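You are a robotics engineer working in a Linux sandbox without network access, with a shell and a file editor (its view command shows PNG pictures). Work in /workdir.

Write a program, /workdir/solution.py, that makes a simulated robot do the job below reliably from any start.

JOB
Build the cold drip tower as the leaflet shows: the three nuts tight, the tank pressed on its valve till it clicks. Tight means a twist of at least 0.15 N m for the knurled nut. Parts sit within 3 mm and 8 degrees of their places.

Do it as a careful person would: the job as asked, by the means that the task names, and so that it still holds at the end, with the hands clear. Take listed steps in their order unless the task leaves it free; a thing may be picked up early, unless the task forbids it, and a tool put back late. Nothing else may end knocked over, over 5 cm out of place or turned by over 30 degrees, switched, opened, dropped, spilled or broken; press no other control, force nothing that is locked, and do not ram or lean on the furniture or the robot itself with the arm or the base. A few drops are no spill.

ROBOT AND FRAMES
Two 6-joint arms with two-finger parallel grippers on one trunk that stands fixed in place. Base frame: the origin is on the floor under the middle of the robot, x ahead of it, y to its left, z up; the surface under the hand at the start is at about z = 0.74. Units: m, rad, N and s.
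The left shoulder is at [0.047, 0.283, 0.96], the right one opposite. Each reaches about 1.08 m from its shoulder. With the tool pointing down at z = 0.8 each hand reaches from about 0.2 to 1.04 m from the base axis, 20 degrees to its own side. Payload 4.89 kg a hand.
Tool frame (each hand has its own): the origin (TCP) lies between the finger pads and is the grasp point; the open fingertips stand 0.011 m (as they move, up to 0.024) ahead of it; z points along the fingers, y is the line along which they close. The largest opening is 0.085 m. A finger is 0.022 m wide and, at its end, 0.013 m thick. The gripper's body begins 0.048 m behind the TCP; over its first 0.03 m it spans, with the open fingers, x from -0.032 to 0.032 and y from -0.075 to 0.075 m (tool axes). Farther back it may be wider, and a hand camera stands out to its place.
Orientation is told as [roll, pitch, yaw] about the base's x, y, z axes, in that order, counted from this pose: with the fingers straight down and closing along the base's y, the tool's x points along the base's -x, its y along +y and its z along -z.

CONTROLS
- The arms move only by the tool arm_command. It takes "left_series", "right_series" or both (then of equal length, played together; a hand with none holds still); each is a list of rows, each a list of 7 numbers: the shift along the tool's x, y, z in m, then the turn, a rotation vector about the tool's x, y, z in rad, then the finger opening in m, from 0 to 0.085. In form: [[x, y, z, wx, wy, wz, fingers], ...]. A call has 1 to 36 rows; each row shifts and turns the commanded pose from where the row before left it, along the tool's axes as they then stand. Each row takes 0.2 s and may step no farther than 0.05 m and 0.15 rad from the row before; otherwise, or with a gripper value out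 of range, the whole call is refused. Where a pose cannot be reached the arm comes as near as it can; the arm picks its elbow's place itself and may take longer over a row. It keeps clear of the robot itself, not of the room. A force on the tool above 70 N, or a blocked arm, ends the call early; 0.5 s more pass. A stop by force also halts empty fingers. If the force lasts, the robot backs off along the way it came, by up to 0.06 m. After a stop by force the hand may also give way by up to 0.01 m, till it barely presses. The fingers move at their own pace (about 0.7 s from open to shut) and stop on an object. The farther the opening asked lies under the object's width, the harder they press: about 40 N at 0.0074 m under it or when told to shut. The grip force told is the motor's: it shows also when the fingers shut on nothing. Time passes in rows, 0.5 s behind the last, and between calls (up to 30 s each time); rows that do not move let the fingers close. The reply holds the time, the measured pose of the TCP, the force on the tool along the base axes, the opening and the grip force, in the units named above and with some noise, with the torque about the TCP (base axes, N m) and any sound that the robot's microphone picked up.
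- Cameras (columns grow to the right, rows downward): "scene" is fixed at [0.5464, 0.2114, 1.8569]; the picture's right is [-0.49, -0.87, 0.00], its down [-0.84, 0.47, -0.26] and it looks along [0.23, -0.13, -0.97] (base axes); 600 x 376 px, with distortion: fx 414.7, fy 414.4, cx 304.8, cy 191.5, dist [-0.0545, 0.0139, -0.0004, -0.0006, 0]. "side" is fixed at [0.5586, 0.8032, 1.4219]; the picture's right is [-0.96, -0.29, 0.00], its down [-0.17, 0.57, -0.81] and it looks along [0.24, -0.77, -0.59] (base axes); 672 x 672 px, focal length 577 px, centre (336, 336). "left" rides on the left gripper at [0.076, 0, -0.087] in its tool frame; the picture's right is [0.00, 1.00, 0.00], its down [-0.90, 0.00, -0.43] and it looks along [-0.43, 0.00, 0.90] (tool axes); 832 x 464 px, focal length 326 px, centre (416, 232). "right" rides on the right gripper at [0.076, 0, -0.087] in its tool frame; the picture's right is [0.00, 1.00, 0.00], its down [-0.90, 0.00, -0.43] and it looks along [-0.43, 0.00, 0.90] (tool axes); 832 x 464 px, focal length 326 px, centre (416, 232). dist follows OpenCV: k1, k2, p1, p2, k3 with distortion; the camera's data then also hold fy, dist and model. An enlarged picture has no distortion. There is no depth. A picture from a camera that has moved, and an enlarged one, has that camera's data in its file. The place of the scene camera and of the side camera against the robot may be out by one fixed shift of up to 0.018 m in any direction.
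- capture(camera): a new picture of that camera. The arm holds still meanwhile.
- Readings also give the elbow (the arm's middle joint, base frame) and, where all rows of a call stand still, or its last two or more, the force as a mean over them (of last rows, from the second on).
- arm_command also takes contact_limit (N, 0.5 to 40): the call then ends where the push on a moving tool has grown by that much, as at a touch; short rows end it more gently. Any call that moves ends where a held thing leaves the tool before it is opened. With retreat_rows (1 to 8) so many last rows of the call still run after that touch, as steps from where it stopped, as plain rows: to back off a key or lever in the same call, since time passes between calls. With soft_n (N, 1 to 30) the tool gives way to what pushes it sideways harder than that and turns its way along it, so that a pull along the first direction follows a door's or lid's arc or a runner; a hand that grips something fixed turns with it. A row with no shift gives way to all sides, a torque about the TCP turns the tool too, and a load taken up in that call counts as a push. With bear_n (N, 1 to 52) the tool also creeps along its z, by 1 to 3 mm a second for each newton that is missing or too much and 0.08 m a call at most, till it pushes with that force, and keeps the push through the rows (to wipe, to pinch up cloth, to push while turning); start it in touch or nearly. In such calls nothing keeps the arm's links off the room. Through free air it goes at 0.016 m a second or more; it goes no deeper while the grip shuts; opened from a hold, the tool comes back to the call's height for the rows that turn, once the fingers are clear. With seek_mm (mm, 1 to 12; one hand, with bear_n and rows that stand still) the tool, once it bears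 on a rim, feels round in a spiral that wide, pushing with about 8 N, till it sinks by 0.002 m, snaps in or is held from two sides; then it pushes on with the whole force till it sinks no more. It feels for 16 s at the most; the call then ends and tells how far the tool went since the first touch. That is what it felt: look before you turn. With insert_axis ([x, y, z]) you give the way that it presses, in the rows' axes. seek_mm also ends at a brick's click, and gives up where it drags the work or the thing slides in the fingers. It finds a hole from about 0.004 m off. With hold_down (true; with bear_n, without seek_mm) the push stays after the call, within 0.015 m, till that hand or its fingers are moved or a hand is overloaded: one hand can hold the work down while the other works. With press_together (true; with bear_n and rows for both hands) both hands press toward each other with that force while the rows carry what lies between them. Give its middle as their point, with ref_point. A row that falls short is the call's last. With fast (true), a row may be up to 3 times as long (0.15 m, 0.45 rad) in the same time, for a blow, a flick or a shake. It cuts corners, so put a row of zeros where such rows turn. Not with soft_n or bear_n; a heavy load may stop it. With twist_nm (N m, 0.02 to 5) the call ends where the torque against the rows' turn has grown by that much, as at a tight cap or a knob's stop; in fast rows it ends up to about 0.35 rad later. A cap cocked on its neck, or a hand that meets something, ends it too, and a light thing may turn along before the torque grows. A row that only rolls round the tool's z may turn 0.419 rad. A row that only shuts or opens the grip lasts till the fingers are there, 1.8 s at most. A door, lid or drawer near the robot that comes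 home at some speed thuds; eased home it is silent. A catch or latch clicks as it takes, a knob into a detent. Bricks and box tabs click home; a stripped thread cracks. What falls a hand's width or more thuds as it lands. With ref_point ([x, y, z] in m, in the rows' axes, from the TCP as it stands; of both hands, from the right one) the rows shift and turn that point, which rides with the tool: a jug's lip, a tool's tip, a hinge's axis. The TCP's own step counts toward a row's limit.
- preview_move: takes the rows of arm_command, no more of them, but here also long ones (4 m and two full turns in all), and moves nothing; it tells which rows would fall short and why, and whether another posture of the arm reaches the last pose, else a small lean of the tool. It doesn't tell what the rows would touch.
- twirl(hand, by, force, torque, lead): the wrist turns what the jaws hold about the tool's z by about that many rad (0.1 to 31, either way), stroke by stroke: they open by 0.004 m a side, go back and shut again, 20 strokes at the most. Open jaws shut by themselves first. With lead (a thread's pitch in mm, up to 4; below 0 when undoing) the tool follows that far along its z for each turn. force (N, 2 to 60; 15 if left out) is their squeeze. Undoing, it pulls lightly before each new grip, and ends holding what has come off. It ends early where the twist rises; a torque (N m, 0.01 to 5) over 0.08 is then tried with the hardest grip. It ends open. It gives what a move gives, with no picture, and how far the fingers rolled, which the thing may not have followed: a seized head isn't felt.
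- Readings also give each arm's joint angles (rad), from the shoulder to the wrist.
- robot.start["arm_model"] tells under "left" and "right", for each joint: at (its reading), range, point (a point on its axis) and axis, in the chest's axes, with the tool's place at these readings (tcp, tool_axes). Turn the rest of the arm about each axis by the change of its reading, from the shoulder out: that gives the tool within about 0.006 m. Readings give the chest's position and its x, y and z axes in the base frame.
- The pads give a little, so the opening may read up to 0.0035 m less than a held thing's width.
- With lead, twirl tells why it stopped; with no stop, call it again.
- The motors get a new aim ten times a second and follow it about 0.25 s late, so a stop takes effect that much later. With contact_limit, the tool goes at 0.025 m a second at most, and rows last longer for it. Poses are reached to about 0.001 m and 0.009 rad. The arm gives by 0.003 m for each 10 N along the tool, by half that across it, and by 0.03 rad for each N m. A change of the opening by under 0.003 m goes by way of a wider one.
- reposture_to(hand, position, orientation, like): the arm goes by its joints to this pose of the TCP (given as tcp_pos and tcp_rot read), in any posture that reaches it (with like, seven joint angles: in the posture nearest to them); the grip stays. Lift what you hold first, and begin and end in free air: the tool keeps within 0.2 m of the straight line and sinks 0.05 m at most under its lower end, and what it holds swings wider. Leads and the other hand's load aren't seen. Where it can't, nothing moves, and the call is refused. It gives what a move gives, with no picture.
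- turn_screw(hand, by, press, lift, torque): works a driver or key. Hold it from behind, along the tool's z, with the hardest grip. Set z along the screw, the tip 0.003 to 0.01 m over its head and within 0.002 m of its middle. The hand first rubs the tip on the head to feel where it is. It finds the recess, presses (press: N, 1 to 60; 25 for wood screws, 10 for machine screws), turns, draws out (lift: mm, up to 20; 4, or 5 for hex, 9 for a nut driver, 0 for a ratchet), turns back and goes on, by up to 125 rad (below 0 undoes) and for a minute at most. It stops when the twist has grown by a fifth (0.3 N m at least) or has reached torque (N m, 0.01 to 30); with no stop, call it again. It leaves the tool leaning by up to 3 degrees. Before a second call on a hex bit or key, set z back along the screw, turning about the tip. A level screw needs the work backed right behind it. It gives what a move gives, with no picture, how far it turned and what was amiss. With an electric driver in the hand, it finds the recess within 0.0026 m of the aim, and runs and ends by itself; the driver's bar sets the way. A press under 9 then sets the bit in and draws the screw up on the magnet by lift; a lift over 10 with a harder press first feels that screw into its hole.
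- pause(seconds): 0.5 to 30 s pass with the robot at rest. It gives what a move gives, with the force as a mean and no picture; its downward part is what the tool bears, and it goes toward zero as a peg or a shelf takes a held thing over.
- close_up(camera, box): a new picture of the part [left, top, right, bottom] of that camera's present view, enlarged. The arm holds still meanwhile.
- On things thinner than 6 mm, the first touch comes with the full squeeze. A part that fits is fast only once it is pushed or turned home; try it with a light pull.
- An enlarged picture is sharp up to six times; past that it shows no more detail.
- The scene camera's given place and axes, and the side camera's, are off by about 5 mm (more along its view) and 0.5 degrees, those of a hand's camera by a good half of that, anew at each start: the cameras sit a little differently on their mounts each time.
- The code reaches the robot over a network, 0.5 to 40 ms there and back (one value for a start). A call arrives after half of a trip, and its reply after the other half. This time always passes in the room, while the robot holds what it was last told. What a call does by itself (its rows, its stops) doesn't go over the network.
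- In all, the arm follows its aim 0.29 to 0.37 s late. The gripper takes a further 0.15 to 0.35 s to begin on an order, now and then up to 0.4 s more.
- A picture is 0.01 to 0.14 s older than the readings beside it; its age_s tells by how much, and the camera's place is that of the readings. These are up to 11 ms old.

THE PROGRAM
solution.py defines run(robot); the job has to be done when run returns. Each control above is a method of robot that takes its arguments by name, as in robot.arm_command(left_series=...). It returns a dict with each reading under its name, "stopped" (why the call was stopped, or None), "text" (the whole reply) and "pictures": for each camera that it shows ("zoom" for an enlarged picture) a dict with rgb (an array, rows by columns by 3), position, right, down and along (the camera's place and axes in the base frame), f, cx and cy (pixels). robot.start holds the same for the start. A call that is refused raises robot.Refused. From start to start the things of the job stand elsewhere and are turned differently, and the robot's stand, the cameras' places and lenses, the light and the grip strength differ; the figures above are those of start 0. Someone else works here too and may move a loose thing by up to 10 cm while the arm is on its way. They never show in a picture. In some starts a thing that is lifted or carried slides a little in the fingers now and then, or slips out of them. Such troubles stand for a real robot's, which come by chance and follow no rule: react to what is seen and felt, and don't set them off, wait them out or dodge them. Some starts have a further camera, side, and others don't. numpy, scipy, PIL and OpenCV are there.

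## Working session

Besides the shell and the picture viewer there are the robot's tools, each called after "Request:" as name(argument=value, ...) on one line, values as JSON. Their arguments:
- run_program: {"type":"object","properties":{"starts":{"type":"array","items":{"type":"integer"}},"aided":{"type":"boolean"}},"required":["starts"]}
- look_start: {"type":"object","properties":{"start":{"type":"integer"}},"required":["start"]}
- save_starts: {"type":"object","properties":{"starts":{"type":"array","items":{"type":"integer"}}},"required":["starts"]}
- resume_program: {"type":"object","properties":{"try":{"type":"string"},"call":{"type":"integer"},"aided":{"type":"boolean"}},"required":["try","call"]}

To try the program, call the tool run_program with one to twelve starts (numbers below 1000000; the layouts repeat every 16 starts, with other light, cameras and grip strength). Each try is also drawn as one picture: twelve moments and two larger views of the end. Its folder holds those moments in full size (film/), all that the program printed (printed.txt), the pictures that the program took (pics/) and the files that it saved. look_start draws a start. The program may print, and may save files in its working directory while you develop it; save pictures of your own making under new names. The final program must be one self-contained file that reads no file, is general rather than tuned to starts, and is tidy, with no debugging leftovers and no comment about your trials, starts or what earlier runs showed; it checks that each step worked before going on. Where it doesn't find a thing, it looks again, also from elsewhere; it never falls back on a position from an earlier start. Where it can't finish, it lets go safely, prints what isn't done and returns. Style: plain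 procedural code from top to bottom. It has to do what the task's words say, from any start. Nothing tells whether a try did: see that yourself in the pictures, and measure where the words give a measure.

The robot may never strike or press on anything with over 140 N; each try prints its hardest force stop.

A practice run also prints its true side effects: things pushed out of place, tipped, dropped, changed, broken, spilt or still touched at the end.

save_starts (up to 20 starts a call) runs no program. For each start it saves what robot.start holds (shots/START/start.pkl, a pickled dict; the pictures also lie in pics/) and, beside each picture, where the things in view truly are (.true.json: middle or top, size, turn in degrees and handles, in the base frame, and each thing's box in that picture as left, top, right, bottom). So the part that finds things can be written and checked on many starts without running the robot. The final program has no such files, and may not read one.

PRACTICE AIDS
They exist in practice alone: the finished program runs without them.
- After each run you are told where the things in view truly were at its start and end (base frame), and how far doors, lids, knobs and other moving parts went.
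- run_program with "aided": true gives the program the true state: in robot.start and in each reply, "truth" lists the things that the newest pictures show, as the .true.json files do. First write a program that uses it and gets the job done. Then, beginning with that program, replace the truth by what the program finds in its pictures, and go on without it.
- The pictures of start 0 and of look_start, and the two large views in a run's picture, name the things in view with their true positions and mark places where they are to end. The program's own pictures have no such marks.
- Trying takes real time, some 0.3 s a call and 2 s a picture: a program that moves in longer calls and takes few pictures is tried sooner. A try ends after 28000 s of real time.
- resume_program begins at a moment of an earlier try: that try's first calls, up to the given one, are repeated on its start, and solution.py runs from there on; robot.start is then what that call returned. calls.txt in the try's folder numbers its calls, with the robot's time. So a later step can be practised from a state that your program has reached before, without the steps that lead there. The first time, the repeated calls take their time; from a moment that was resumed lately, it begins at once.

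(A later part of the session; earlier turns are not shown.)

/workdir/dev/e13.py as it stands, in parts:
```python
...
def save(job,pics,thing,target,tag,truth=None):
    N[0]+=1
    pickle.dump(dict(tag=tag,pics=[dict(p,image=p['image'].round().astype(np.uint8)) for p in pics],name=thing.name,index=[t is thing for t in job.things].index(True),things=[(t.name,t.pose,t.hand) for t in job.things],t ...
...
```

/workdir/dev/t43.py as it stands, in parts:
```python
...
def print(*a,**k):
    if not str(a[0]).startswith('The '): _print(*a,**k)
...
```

```bash
cd /workdir; md5sum solution.py runs/045_start323/solution.py; python3 - <<'E'
import glob,json,re
from PIL import Image, ImageDraw
W=Image.new('RGB',(4*470,6*262))
for k,d in enumerate(sorted(glob.glob('runs/045_start*'))):
    calls=[l.split() for l in open(d+'/calls.txt')]
    names=[c[3] for c in calls]
    caps=[int(c[0]) for c in calls if c[3]=='capture']
    print(d[-3:],'calls',len(calls),'wide pictures',len(caps),'later rounds at calls',[c for c in caps if c>40][::8],'twirls',names.count('twirl'),'close-ups',names.count('close_up'))
    fs=sorted(glob.glob(d+'/pics/*_zoom.png'),key=lambda f:int(f.split('/')[-1].split('_')[0]))
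    for j,f in enumerate((fs[-13],fs[-1])):
        im=Image.open(f).convert('RGB').rotate(180).resize((468,260)); ImageDraw.Draw(im).text((3,3),d[-3:]+' '+f.split('/')[-1][:3],fill=(0,255,255))
        W.paste(im,(((2*k+j)%4)*470,((2*k+j)//4)*262))
W.save('pics/m1.png')
W=Image.new('RGB',(4*480,3*300))
for k,d in enumerate(sorted(glob.glob('runs/045_start*'))):
    im=Image.open(sorted(glob.glob(d+'/film/*'))[-1]).convert('RGB').resize((480,300)); ImageDraw.Draw(im).text((3,3),d[-3:],fill=(0,255,255)); W.paste(im,((k%4)*480,(k//4)*300))
W.save('pics/m2.png')
E
```

```text
029ac8e6d1aa2a8194354d43117f91d0  solution.py
029ac8e6d1aa2a8194354d43117f91d0  runs/045_start323/solution.py
312 calls 637 wide pictures 8 later rounds at calls [] twirls 9 close-ups 135
313 calls 614 wide pictures 8 later rounds at calls [] twirls 9 close-ups 138
314 calls 700 wide pictures 8 later rounds at calls [] twirls 9 close-ups 142
315 calls 618 wide pictures 8 later rounds at calls [] twirls 9 close-ups 135
316 calls 658 wide pictures 16 later rounds at calls [] twirls 9 close-ups 140
317 calls 664 wide pictures 16 later rounds at calls [66] twirls 9 close-ups 142
318 calls 640 wide pictures 16 later rounds at calls [60] twirls 9 close-ups 141
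319 calls 655 wide pictures 8 later rounds at calls [] twirls 9 close-ups 146
320 calls 657 wide pictures 8 later rounds at calls [] twirls 9 close-ups 138
321 calls 655 wide pictures 8 later rounds at calls [] twirls 9 close-ups 142
322 calls 597 wide pictures 8 later rounds at calls [] twirls 9 close-ups 135
323 calls 686 wide pictures 8 later rounds at calls [] twirls 9 close-ups 142
```

View /workdir/pics/m1.png

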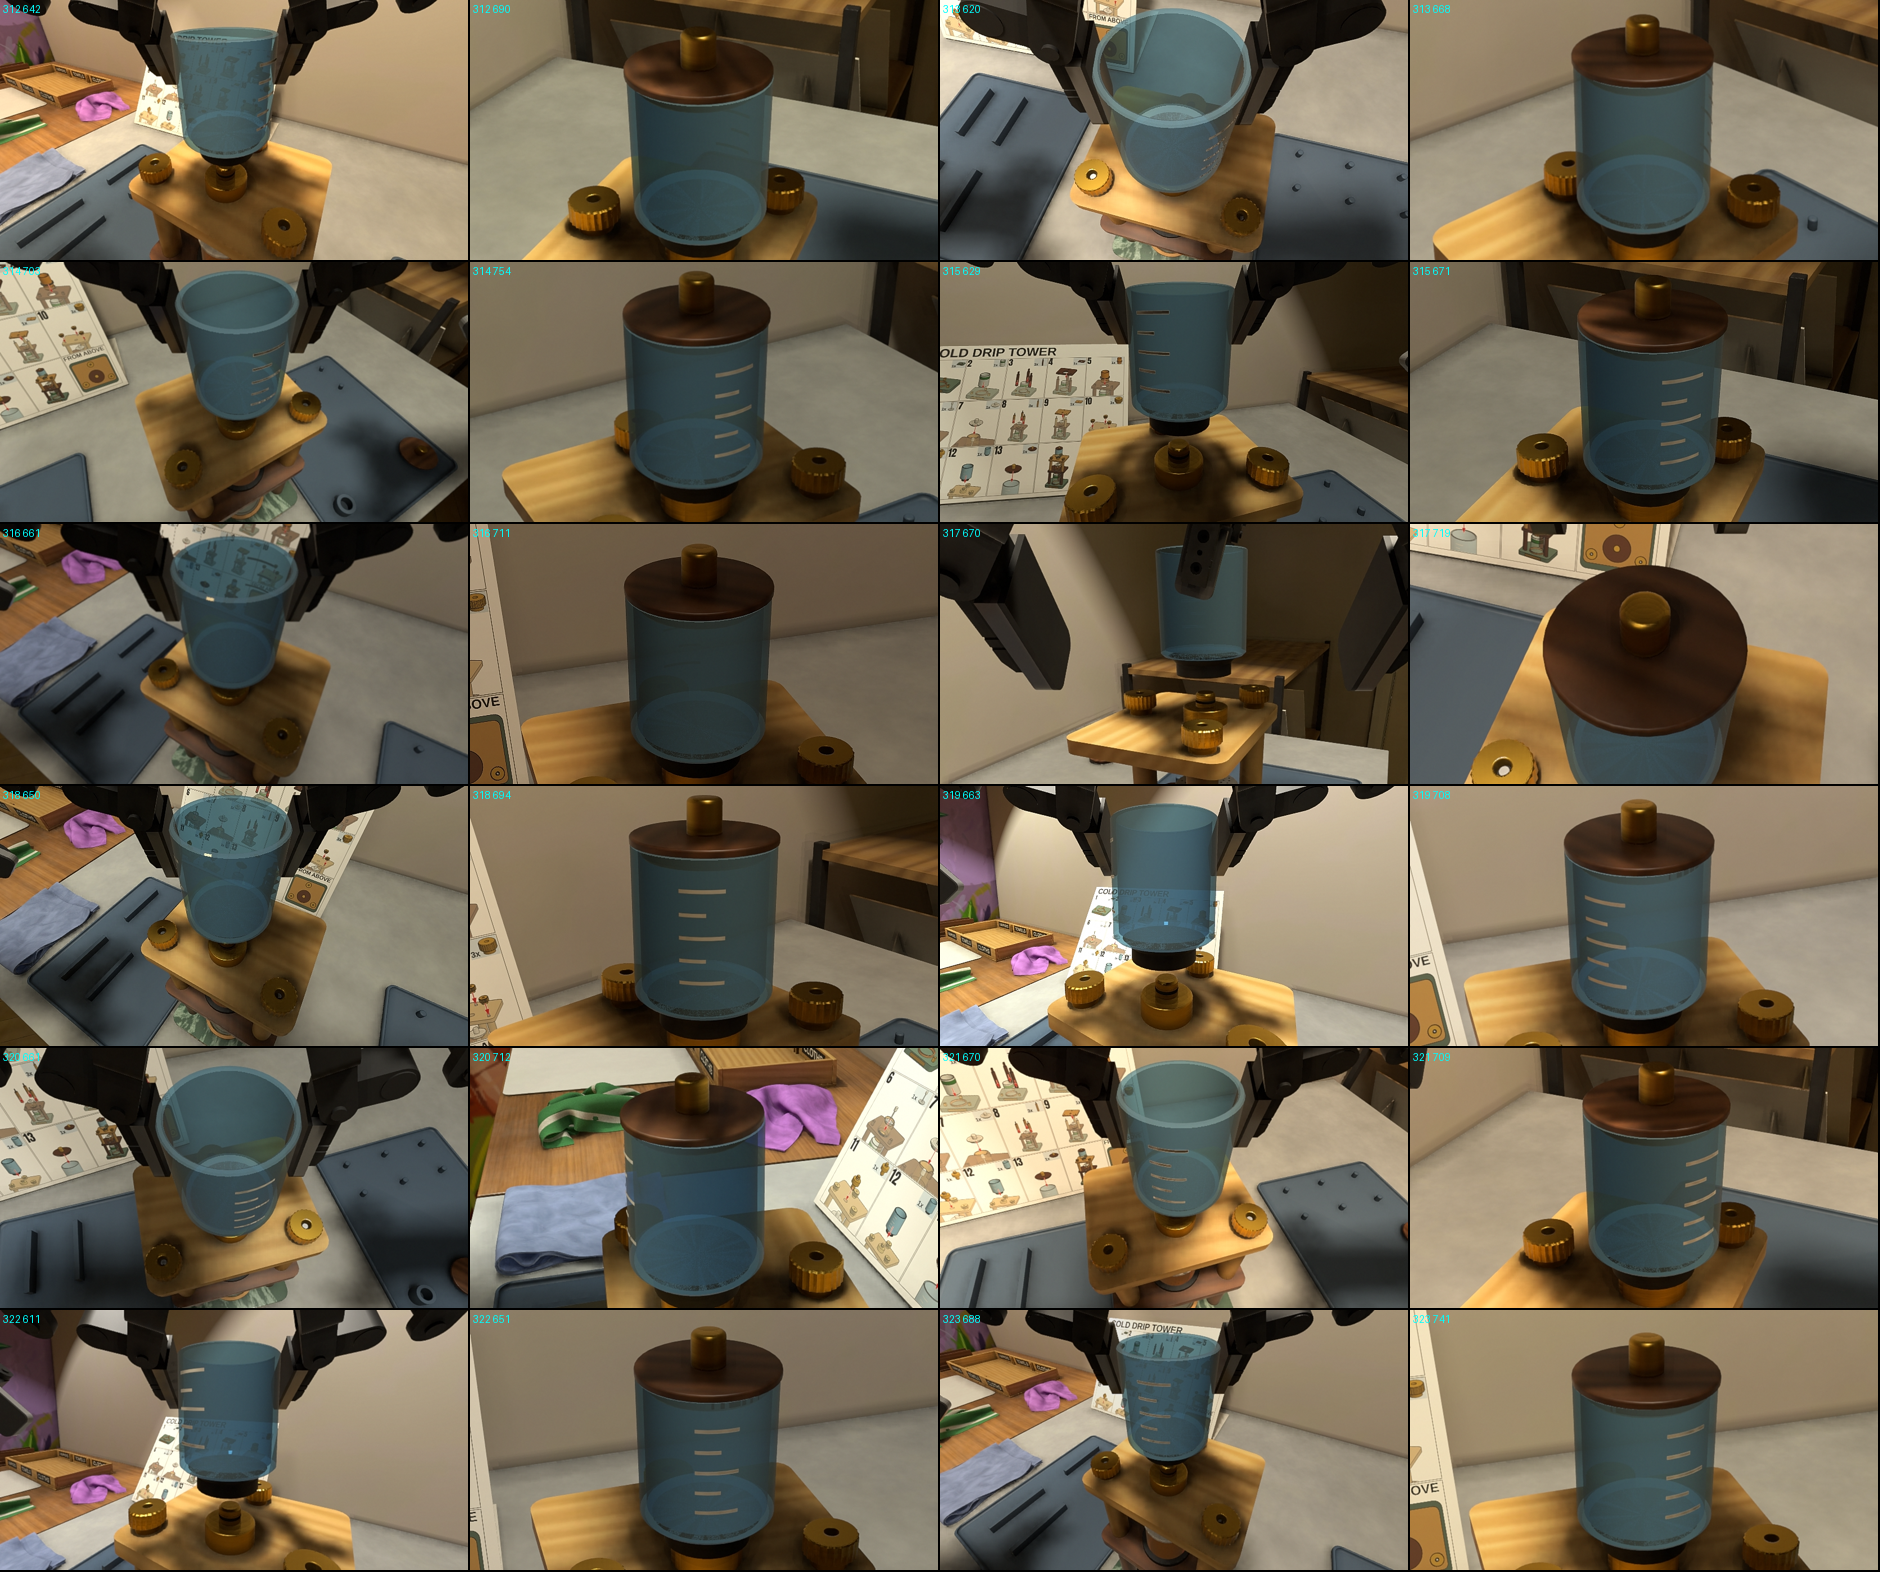

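View /workdir/pics/m2.png

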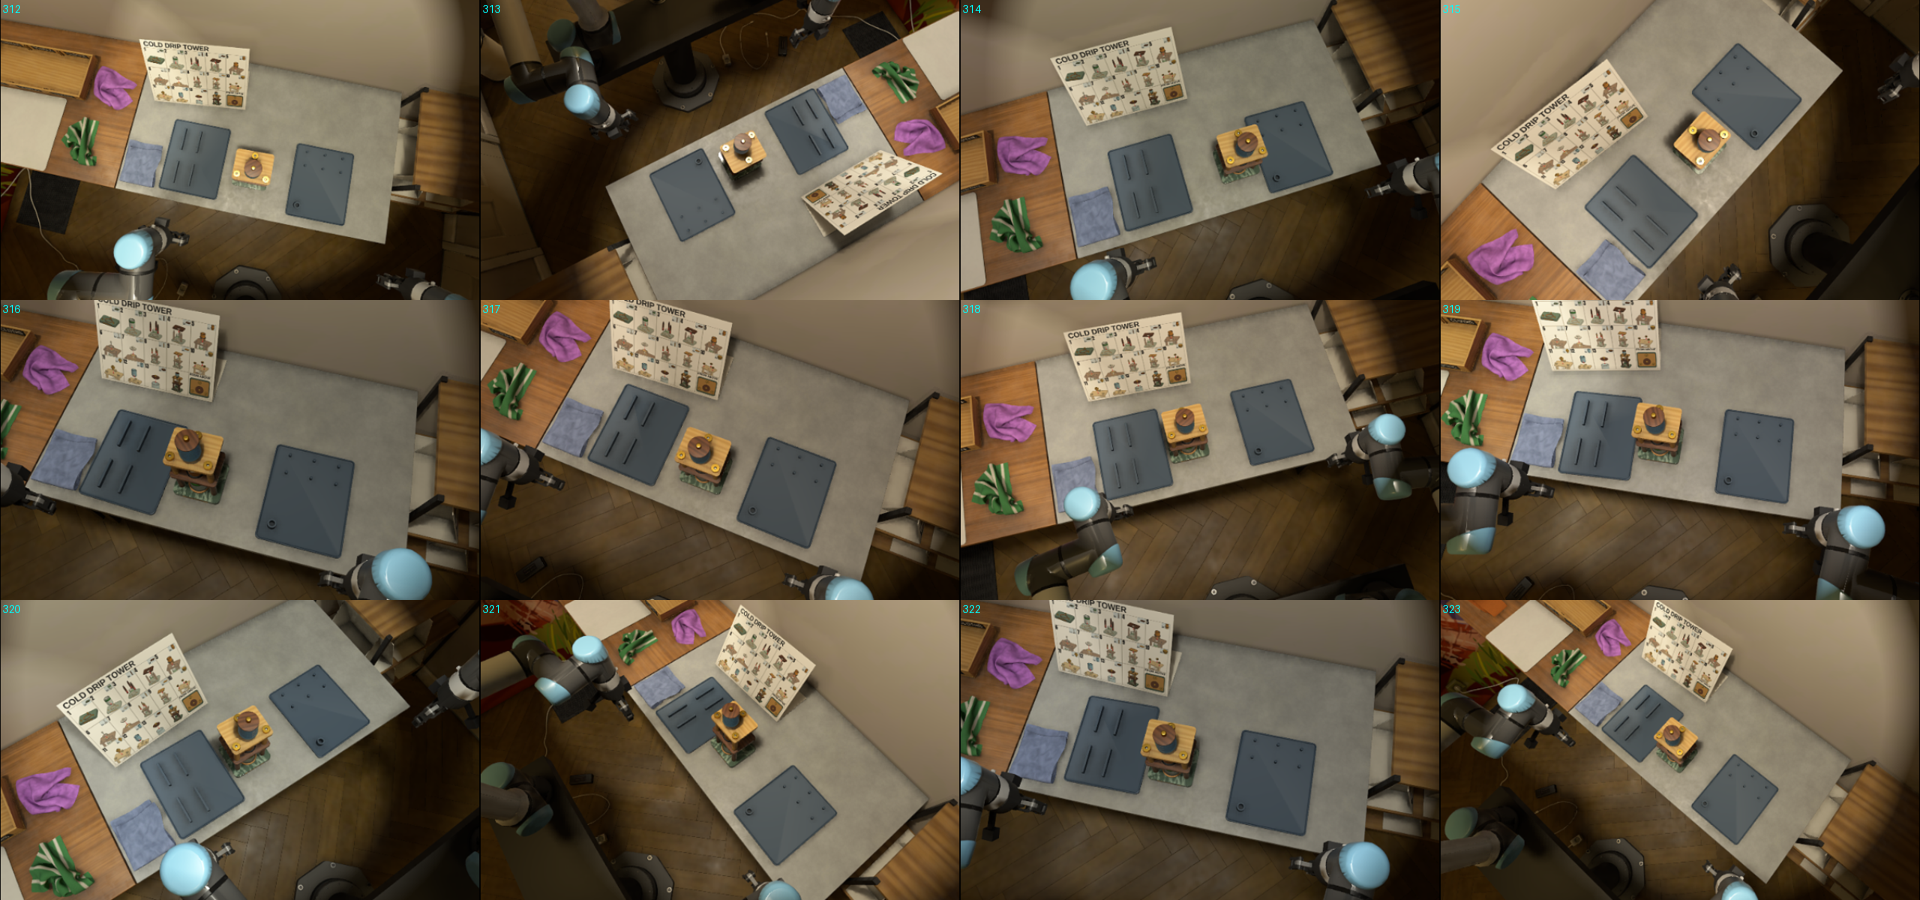

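```bash
cd /workdir; md5sum solution.py dev/final2.txt runs/045_start323/solution.py; for s in 316 317 318; do echo "== $s"; ls runs/045_start$s; cat runs/045_start$s/printed.txt | head -40; done
```

```text
029ac8e6d1aa2a8194354d43117f91d0  solution.py
029ac8e6d1aa2a8194354d43117f91d0  dev/final2.txt
029ac8e6d1aa2a8194354d43117f91d0  runs/045_start323/solution.py
== 316
calls.txt
film
film.png
pics
printed.txt
solution.py
The base is in place.
The carafe is in place.
The dark leg is in place.
The dark leg is in place.
The dark leg is in place.
The dark deck is in place.
The cup is in place.
The sieve is in place.
The plate is in place.
The pale leg is in place.
The pale leg is in place.
The pale leg is in place.
The pale deck is in place.
The nut is in place.
The nut is in place.
The nut is in place.
The valve is in place.
The tank is in place.
The lid is in place.
== 317
calls.txt
film
film.png
pics
printed.txt
solution.py
The base is in place.
The carafe is in place.
The dark leg is in place.
The dark leg is in place.
The dark leg is in place.
The dark deck is in place.
The cup is in place.
The sieve is in place.
The plate is in place.
The pale leg is in place.
The pale leg is in place.
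The pale leg is in place.
The pale deck is in place.
The nut is in place.
The nut is in place.
The nut is in place.
The valve is in place.
The tank is in place.
The lid is in place.
== 318
calls.txt
film
film.png
pics
printed.txt
solution.py
The base is in place.
The carafe is in place.
The dark leg is in place.
The dark leg is in place.
The dark leg is in place.
The dark deck is in place.
The cup is in place.
The sieve is in place.
The plate is in place.
The pale leg is in place.
The pale leg is in place.
The pale leg is in place.
The pale deck is in place.
The nut is in place.
The nut is in place.
The nut is in place.
The valve is in place.
The tank is in place.
The lid is in place.
```

```bash
cd /workdir; for s in 316 317 318; do echo "== $s"; cut -c1-130 runs/045_start$s/calls.txt | sed -n 1,90p; done
```

```text
== 316
1 1.8 s arm_command
2 4.0 s arm_command
3 4.0 s capture
4 7.3 s arm_command
5 7.3 s capture
6 11.1 s arm_command
7 11.2 s capture
8 13.0 s arm_command
9 13.0 s capture
10 16.0 s arm_command
11 18.4 s arm_command
12 18.5 s capture
13 20.7 s arm_command
14 20.7 s capture
15 24.2 s arm_command
16 24.2 s capture
17 27.4 s arm_command
18 27.5 s capture
19 59.3 s arm_command
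20 61.1 s arm_command
21 61.1 s capture
22 64.4 s arm_command
23 64.4 s capture
24 68.2 s arm_command
25 68.3 s capture
26 69.9 s arm_command
27 70.0 s capture
28 73.0 s arm_command
29 75.4 s arm_command
30 75.5 s capture
31 77.7 s arm_command
32 77.7 s capture
33 81.2 s arm_command
34 81.2 s capture
35 84.5 s arm_command
36 84.5 s capture
37 92.3 s arm_command
38 95.8 s arm_command
39 95.8 s close_up
40 100.7 s arm_command
41 100.7 s close_up
42 112.5 s arm_command
43 112.5 s close_up
44 113.6 s arm_command
45 116.0 s arm_command
46 117.5 s arm_command
47 118.7 s arm_command
48 121.3 s arm_command
49 126.1 s arm_command
50 126.1 s close_up
51 127.0 s arm_command
52 128.6 s arm_command
53 129.7 s arm_command
54 131.4 s arm_command
55 132.8 s arm_command
56 134.8 s arm_command
57 134.8 s close_up
58 137.6 s arm_command
59 141.0 s arm_command
60 141.1 s close_up
61 142.3 s arm_command
62 144.7 s arm_command
63 145.7 s arm_command
64 147.1 s arm_command
65 148.5 s arm_command
66 151.1 s arm_command
67 153.9 s arm_command
68 153.9 s close_up
69 155.1 s arm_command
70 156.5 s arm_command
71 157.5 s arm_command
72 158.5 s arm_command
73 159.5 s arm_command
74 160.5 s arm_command
75 161.6 s arm_command
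76 163.3 s arm_command
77 164.5 s arm_command
78 166.5 s arm_command
79 166.5 s close_up
80 171.4 s arm_command
81 171.4 s close_up
82 172.6 s arm_command
83 175.2 s arm_command
84 176.2 s arm_command
85 177.2 s arm_command
86 178.6 s arm_command
87 179.8 s arm_command
88 182.5 s arm_command
89 191.7 s arm_command
90 196.1 s arm_command
== 317
1 2.4 s arm_command
2 4.0 s arm_command
3 4.0 s capture
4 7.4 s arm_command
5 7.5 s capture
6 11.4 s arm_command
7 11.4 s capture
8 13.1 s arm_command
9 13.2 s capture
10 16.3 s arm_command
11 18.7 s arm_command
12 18.8 s capture
13 21.0 s arm_command
14 21.1 s capture
15 24.6 s arm_command
16 24.6 s capture
17 27.9 s arm_command
18 28.0 s capture
19 61.2 s arm_command
20 61.2 s close_up
21 62.4 s arm_command
22 64.9 s arm_command
23 65.9 s arm_command
24 66.9 s arm_command
25 68.4 s arm_command
26 69.8 s arm_command
27 72.4 s arm_command
28 76.5 s arm_command
29 76.6 s close_up
30 77.7 s arm_command
31 79.3 s arm_command
32 80.3 s arm_command
33 81.3 s arm_command
34 82.4 s arm_command
35 84.2 s arm_command
36 85.8 s arm_command
37 87.8 s arm_command
38 87.9 s close_up
39 90.8 s arm_command
40 96.2 s arm_command
41 96.2 s close_up
42 97.5 s arm_command
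43 99.9 s arm_command
44 101.0 s arm_command
45 102.0 s arm_command
46 103.0 s arm_command
47 104.1 s arm_command
48 105.5 s arm_command
49 106.9 s arm_command
50 109.6 s arm_command
51 119.0 s arm_command
52 121.5 s arm_command
53 121.6 s close_up
54 122.7 s arm_command
55 124.2 s arm_command
56 125.2 s arm_command
57 126.9 s arm_command
58 128.1 s arm_command
59 130.1 s arm_command
60 130.2 s close_up
61 133.8 s arm_command
62 137.1 s arm_command
63 137.1 s close_up
64 140.5 s arm_command
65 142.3 s arm_command
66 142.4 s capture
67 145.6 s arm_command
68 145.7 s capture
69 149.5 s arm_command
70 149.6 s capture
71 151.3 s arm_command
72 151.3 s capture
73 154.4 s arm_command
74 156.8 s arm_command
75 156.8 s capture
76 159.1 s arm_command
77 159.2 s capture
78 162.6 s arm_command
79 162.7 s capture
80 165.9 s arm_command
81 166.0 s capture
82 173.0 s arm_command
83 173.0 s close_up
84 178.8 s arm_command
85 178.8 s close_up
86 184.1 s arm_command
87 184.1 s close_up
88 185.3 s arm_command
89 187.9 s arm_command
90 189.0 s arm_command
== 318
1 2.3 s arm_command
2 3.8 s arm_command
3 3.8 s capture
4 7.2 s arm_command
5 7.2 s capture
6 11.2 s arm_command
7 11.2 s capture
8 13.0 s arm_command
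9 13.0 s capture
10 16.1 s arm_command
11 18.6 s arm_command
12 18.7 s capture
13 21.0 s arm_command
14 21.0 s capture
15 24.6 s arm_command
16 24.6 s capture
17 27.9 s arm_command
18 27.9 s capture
19 59.8 s arm_command
20 65.0 s arm_command
21 65.0 s close_up
22 66.4 s arm_command
23 68.9 s arm_command
24 70.0 s arm_command
25 71.1 s arm_command
26 72.6 s arm_command
27 74.1 s arm_command
28 76.8 s arm_command
29 85.3 s arm_command
30 85.3 s close_up
31 86.5 s arm_command
32 88.0 s arm_command
33 89.1 s arm_command
34 91.0 s arm_command
35 92.3 s arm_command
36 94.4 s arm_command
37 94.4 s close_up
38 97.3 s arm_command
39 100.8 s arm_command
40 100.8 s close_up
41 102.2 s arm_command
42 104.7 s arm_command
43 105.8 s arm_command
44 107.3 s arm_command
45 108.8 s arm_command
46 111.5 s arm_command
47 114.4 s arm_command
48 114.4 s close_up
49 115.7 s arm_command
50 117.2 s arm_command
51 118.3 s arm_command
52 120.1 s arm_command
53 121.5 s arm_command
54 123.6 s arm_command
55 123.6 s close_up
56 127.7 s arm_command
57 131.0 s arm_command
58 131.0 s close_up
59 134.5 s arm_command
60 134.5 s capture
61 137.8 s arm_command
62 137.9 s capture
63 141.8 s arm_command
64 141.8 s capture
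65 143.6 s arm_command
66 143.6 s capture
67 146.8 s arm_command
68 149.3 s arm_command
69 149.3 s capture
70 151.6 s arm_command
71 151.7 s capture
72 155.2 s arm_command
73 155.2 s capture
74 158.6 s arm_command
75 158.6 s capture
76 167.7 s arm_command
77 167.7 s close_up
78 175.4 s arm_command
79 175.4 s close_up
80 181.7 s arm_command
81 185.0 s arm_command
82 185.0 s close_up
83 186.3 s arm_command
84 189.0 s arm_command
85 190.1 s arm_command
86 191.2 s arm_command
87 192.7 s arm_command
88 194.2 s arm_command
89 196.1 s arm_command
90 199.0 s arm_command
```

```bash
cd /workdir; for s in 316 317 318; do echo "== $s"; ls runs/045_start$s/pics | grep png | head -50 | tr '\n' ' '; echo; done
```

```text
== 316
000_left.png 000_right.png 000_scene.png 000_side.png 003_left.png 006_left.png 008_left.png 011_left.png 015_right.png 017_right.png 020_right.png 022_right.png 026_left.png 029_left.png 031_left.png 034_left.png 038_right.png 040_right.png 043_right.png 045_right.png 049_zoom.png 052_zoom.png 055_zoom.png 064_zoom.png 072_zoom.png 076_zoom.png 085_zoom.png 098_zoom.png 100_zoom.png 112_zoom.png 113_zoom.png 122_zoom.png 123_zoom.png 131_zoom.png 132_zoom.png 135_zoom.png 150_zoom.png 151_zoom.png 161_zoom.png 162_zoom.png 170_zoom.png 171_zoom.png 175_zoom.png 185_zoom.png 186_zoom.png 192_zoom.png 193_zoom.png 201_zoom.png 202_zoom.png 205_zoom.png 
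== 317
000_left.png 000_right.png 000_scene.png 000_side.png 003_left.png 006_left.png 008_left.png 011_left.png 015_right.png 017_right.png 020_right.png 022_right.png 025_zoom.png 036_zoom.png 047_zoom.png 052_zoom.png 067_zoom.png 075_zoom.png 079_zoom.png 083_left.png 085_left.png 087_left.png 090_left.png 093_right.png 095_right.png 098_right.png 100_right.png 103_zoom.png 105_zoom.png 108_zoom.png 119_zoom.png 120_zoom.png 125_zoom.png 126_zoom.png 135_zoom.png 136_zoom.png 139_zoom.png 149_zoom.png 150_zoom.png 155_zoom.png 156_zoom.png 164_zoom.png 165_zoom.png 168_zoom.png 181_zoom.png 182_zoom.png 189_zoom.png 190_zoom.png 202_zoom.png 203_zoom.png 
== 318
000_left.png 000_right.png 000_scene.png 000_side.png 003_left.png 006_left.png 008_left.png 011_left.png 015_right.png 017_right.png 020_right.png 022_right.png 027_zoom.png 039_zoom.png 047_zoom.png 051_zoom.png 061_zoom.png 069_zoom.png 073_zoom.png 076_left.png 078_left.png 081_left.png 083_left.png 086_right.png 089_right.png 091_right.png 094_right.png 097_zoom.png 099_zoom.png 103_zoom.png 116_zoom.png 117_zoom.png 122_zoom.png 123_zoom.png 132_zoom.png 133_zoom.png 137_zoom.png 147_zoom.png 148_zoom.png 153_zoom.png 154_zoom.png 162_zoom.png 163_zoom.png 166_zoom.png 177_zoom.png 178_zoom.png 184_zoom.png 185_zoom.png 194_zoom.png 195_zoom.png 
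```

```bash
cd /workdir; python3 - <<'E'
from PIL import Image, ImageDraw
import os
def sheet(s, names, out, cols, w=520):
    ims=[]
    for n in names:
        im=Image.open(f'runs/045_start{s}/pics/{n}.png').convert('RGB')
        h=int(im.height*w/im.width); im=im.resize((w,h))
        ImageDraw.Draw(im).text((4,4),f'{s} {n}',fill=(255,0,0))
        ims.append(im)
    H=max(i.height for i in ims)
    rows=(len(ims)+cols-1)//cols
    S=Image.new('RGB',(cols*w,rows*H))
    for k,i in enumerate(ims): S.paste(i,((k%cols)*w,(k//cols)*H))
    S.save(out)
sheet(316,['003_left','006_left','008_left','011_left','026_left','029_left','031_left','034_left','015_right','017_right','020_right','022_right','038_right','040_right','043_right','045_right'],'dev/chk316.png',4,480)
sheet(317,['003_left','006_left','008_left','011_left','083_left','085_left','087_left','090_left','015_right','017_right','020_right','022_right','093_right','095_right','098_right','100_right','075_zoom','079_zoom','103_zoom','108_zoom'],'dev/chk317.png',4,480)
sheet(318,['003_left','006_left','008_left','011_left','076_left','078_left','081_left','083_left','015_right','017_right','020_right','022_right','086_right','089_right','091_right','094_right','069_zoom','073_zoom','097_zoom','103_zoom'],'dev/chk318.png',4,480)
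E
```

```text
(no output)
```

View /workdir/dev/chk316.png

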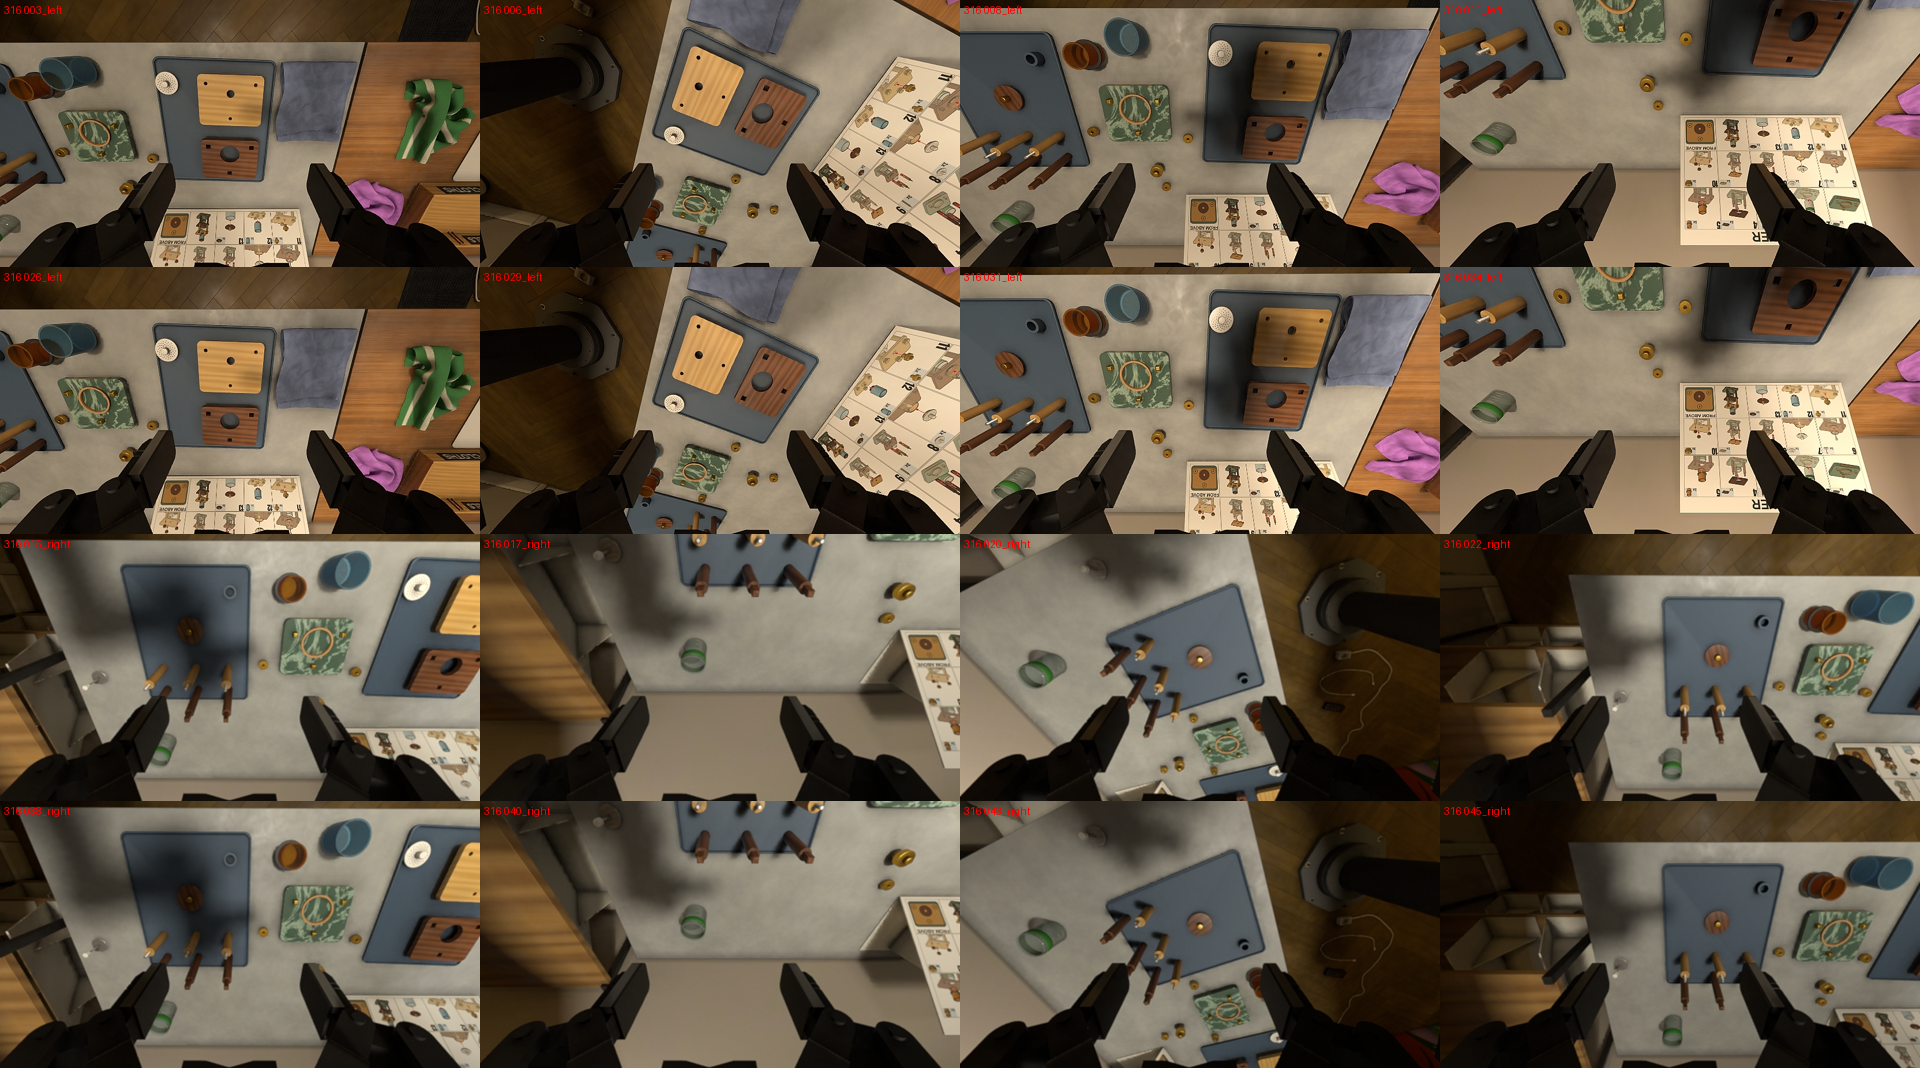

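View /workdir/dev/chk317.png

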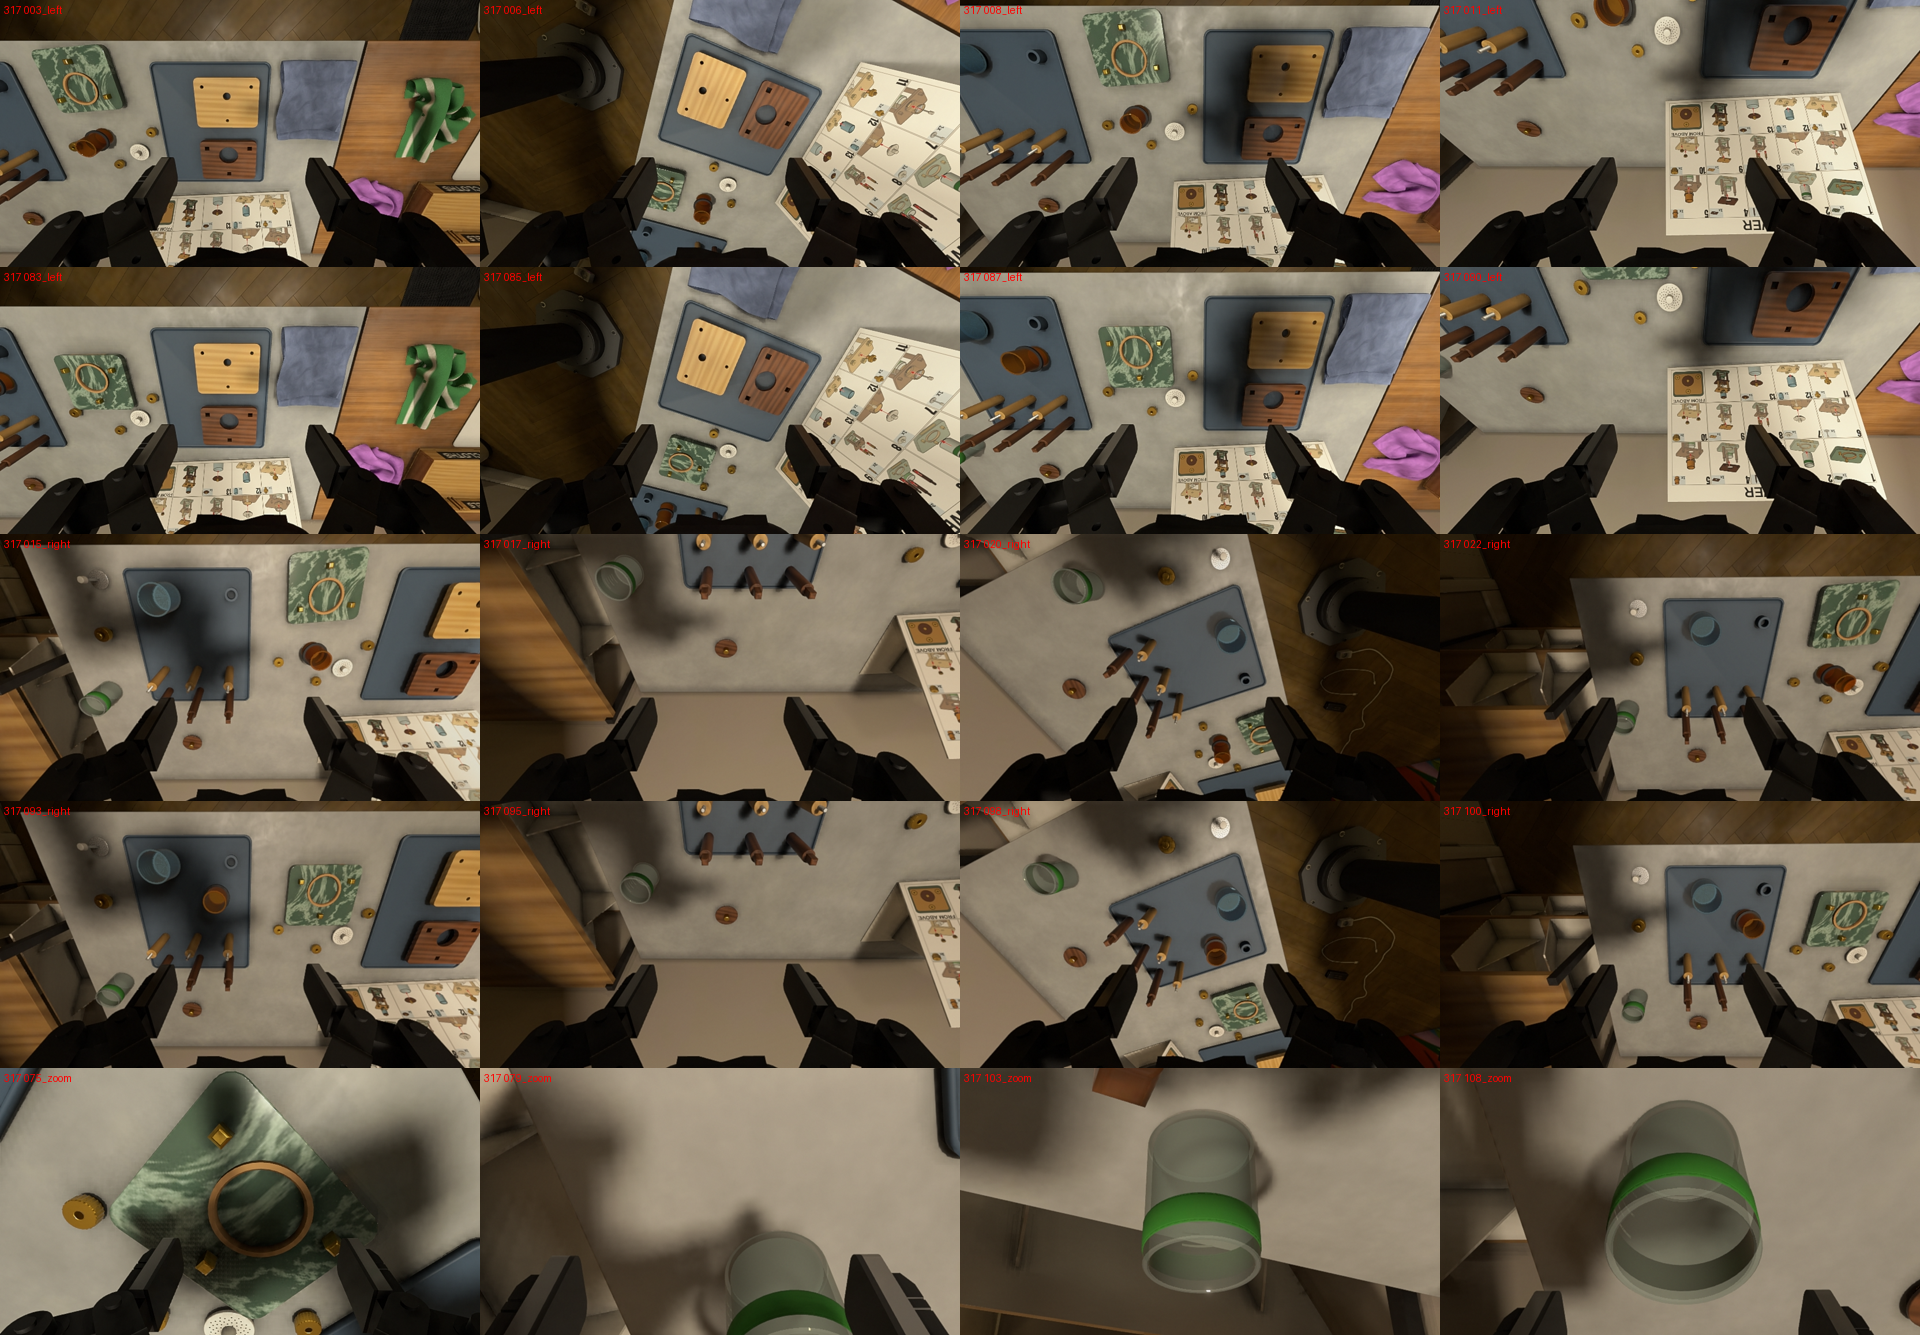

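View /workdir/dev/chk318.png

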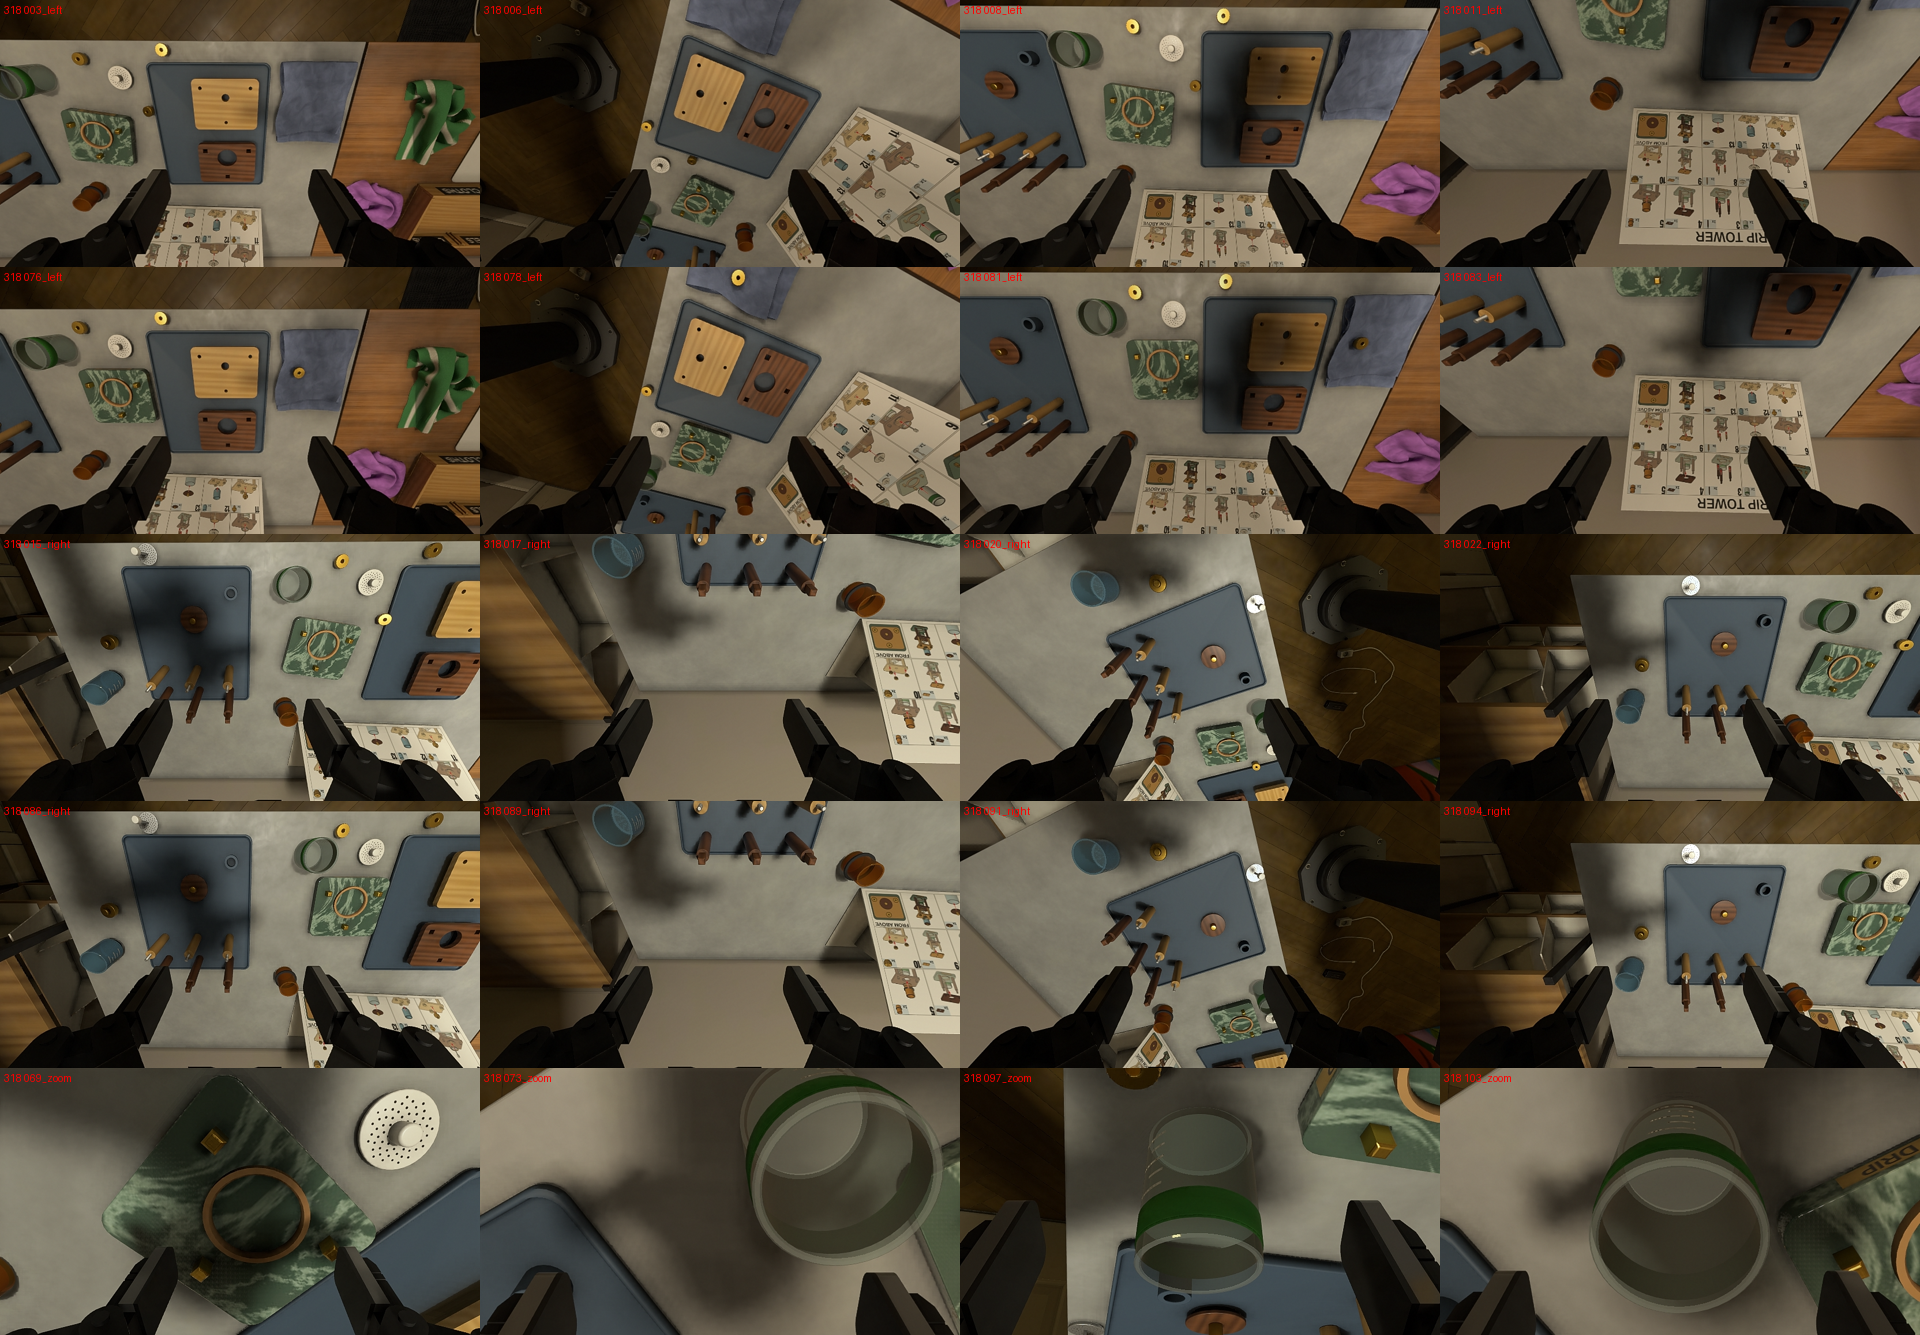

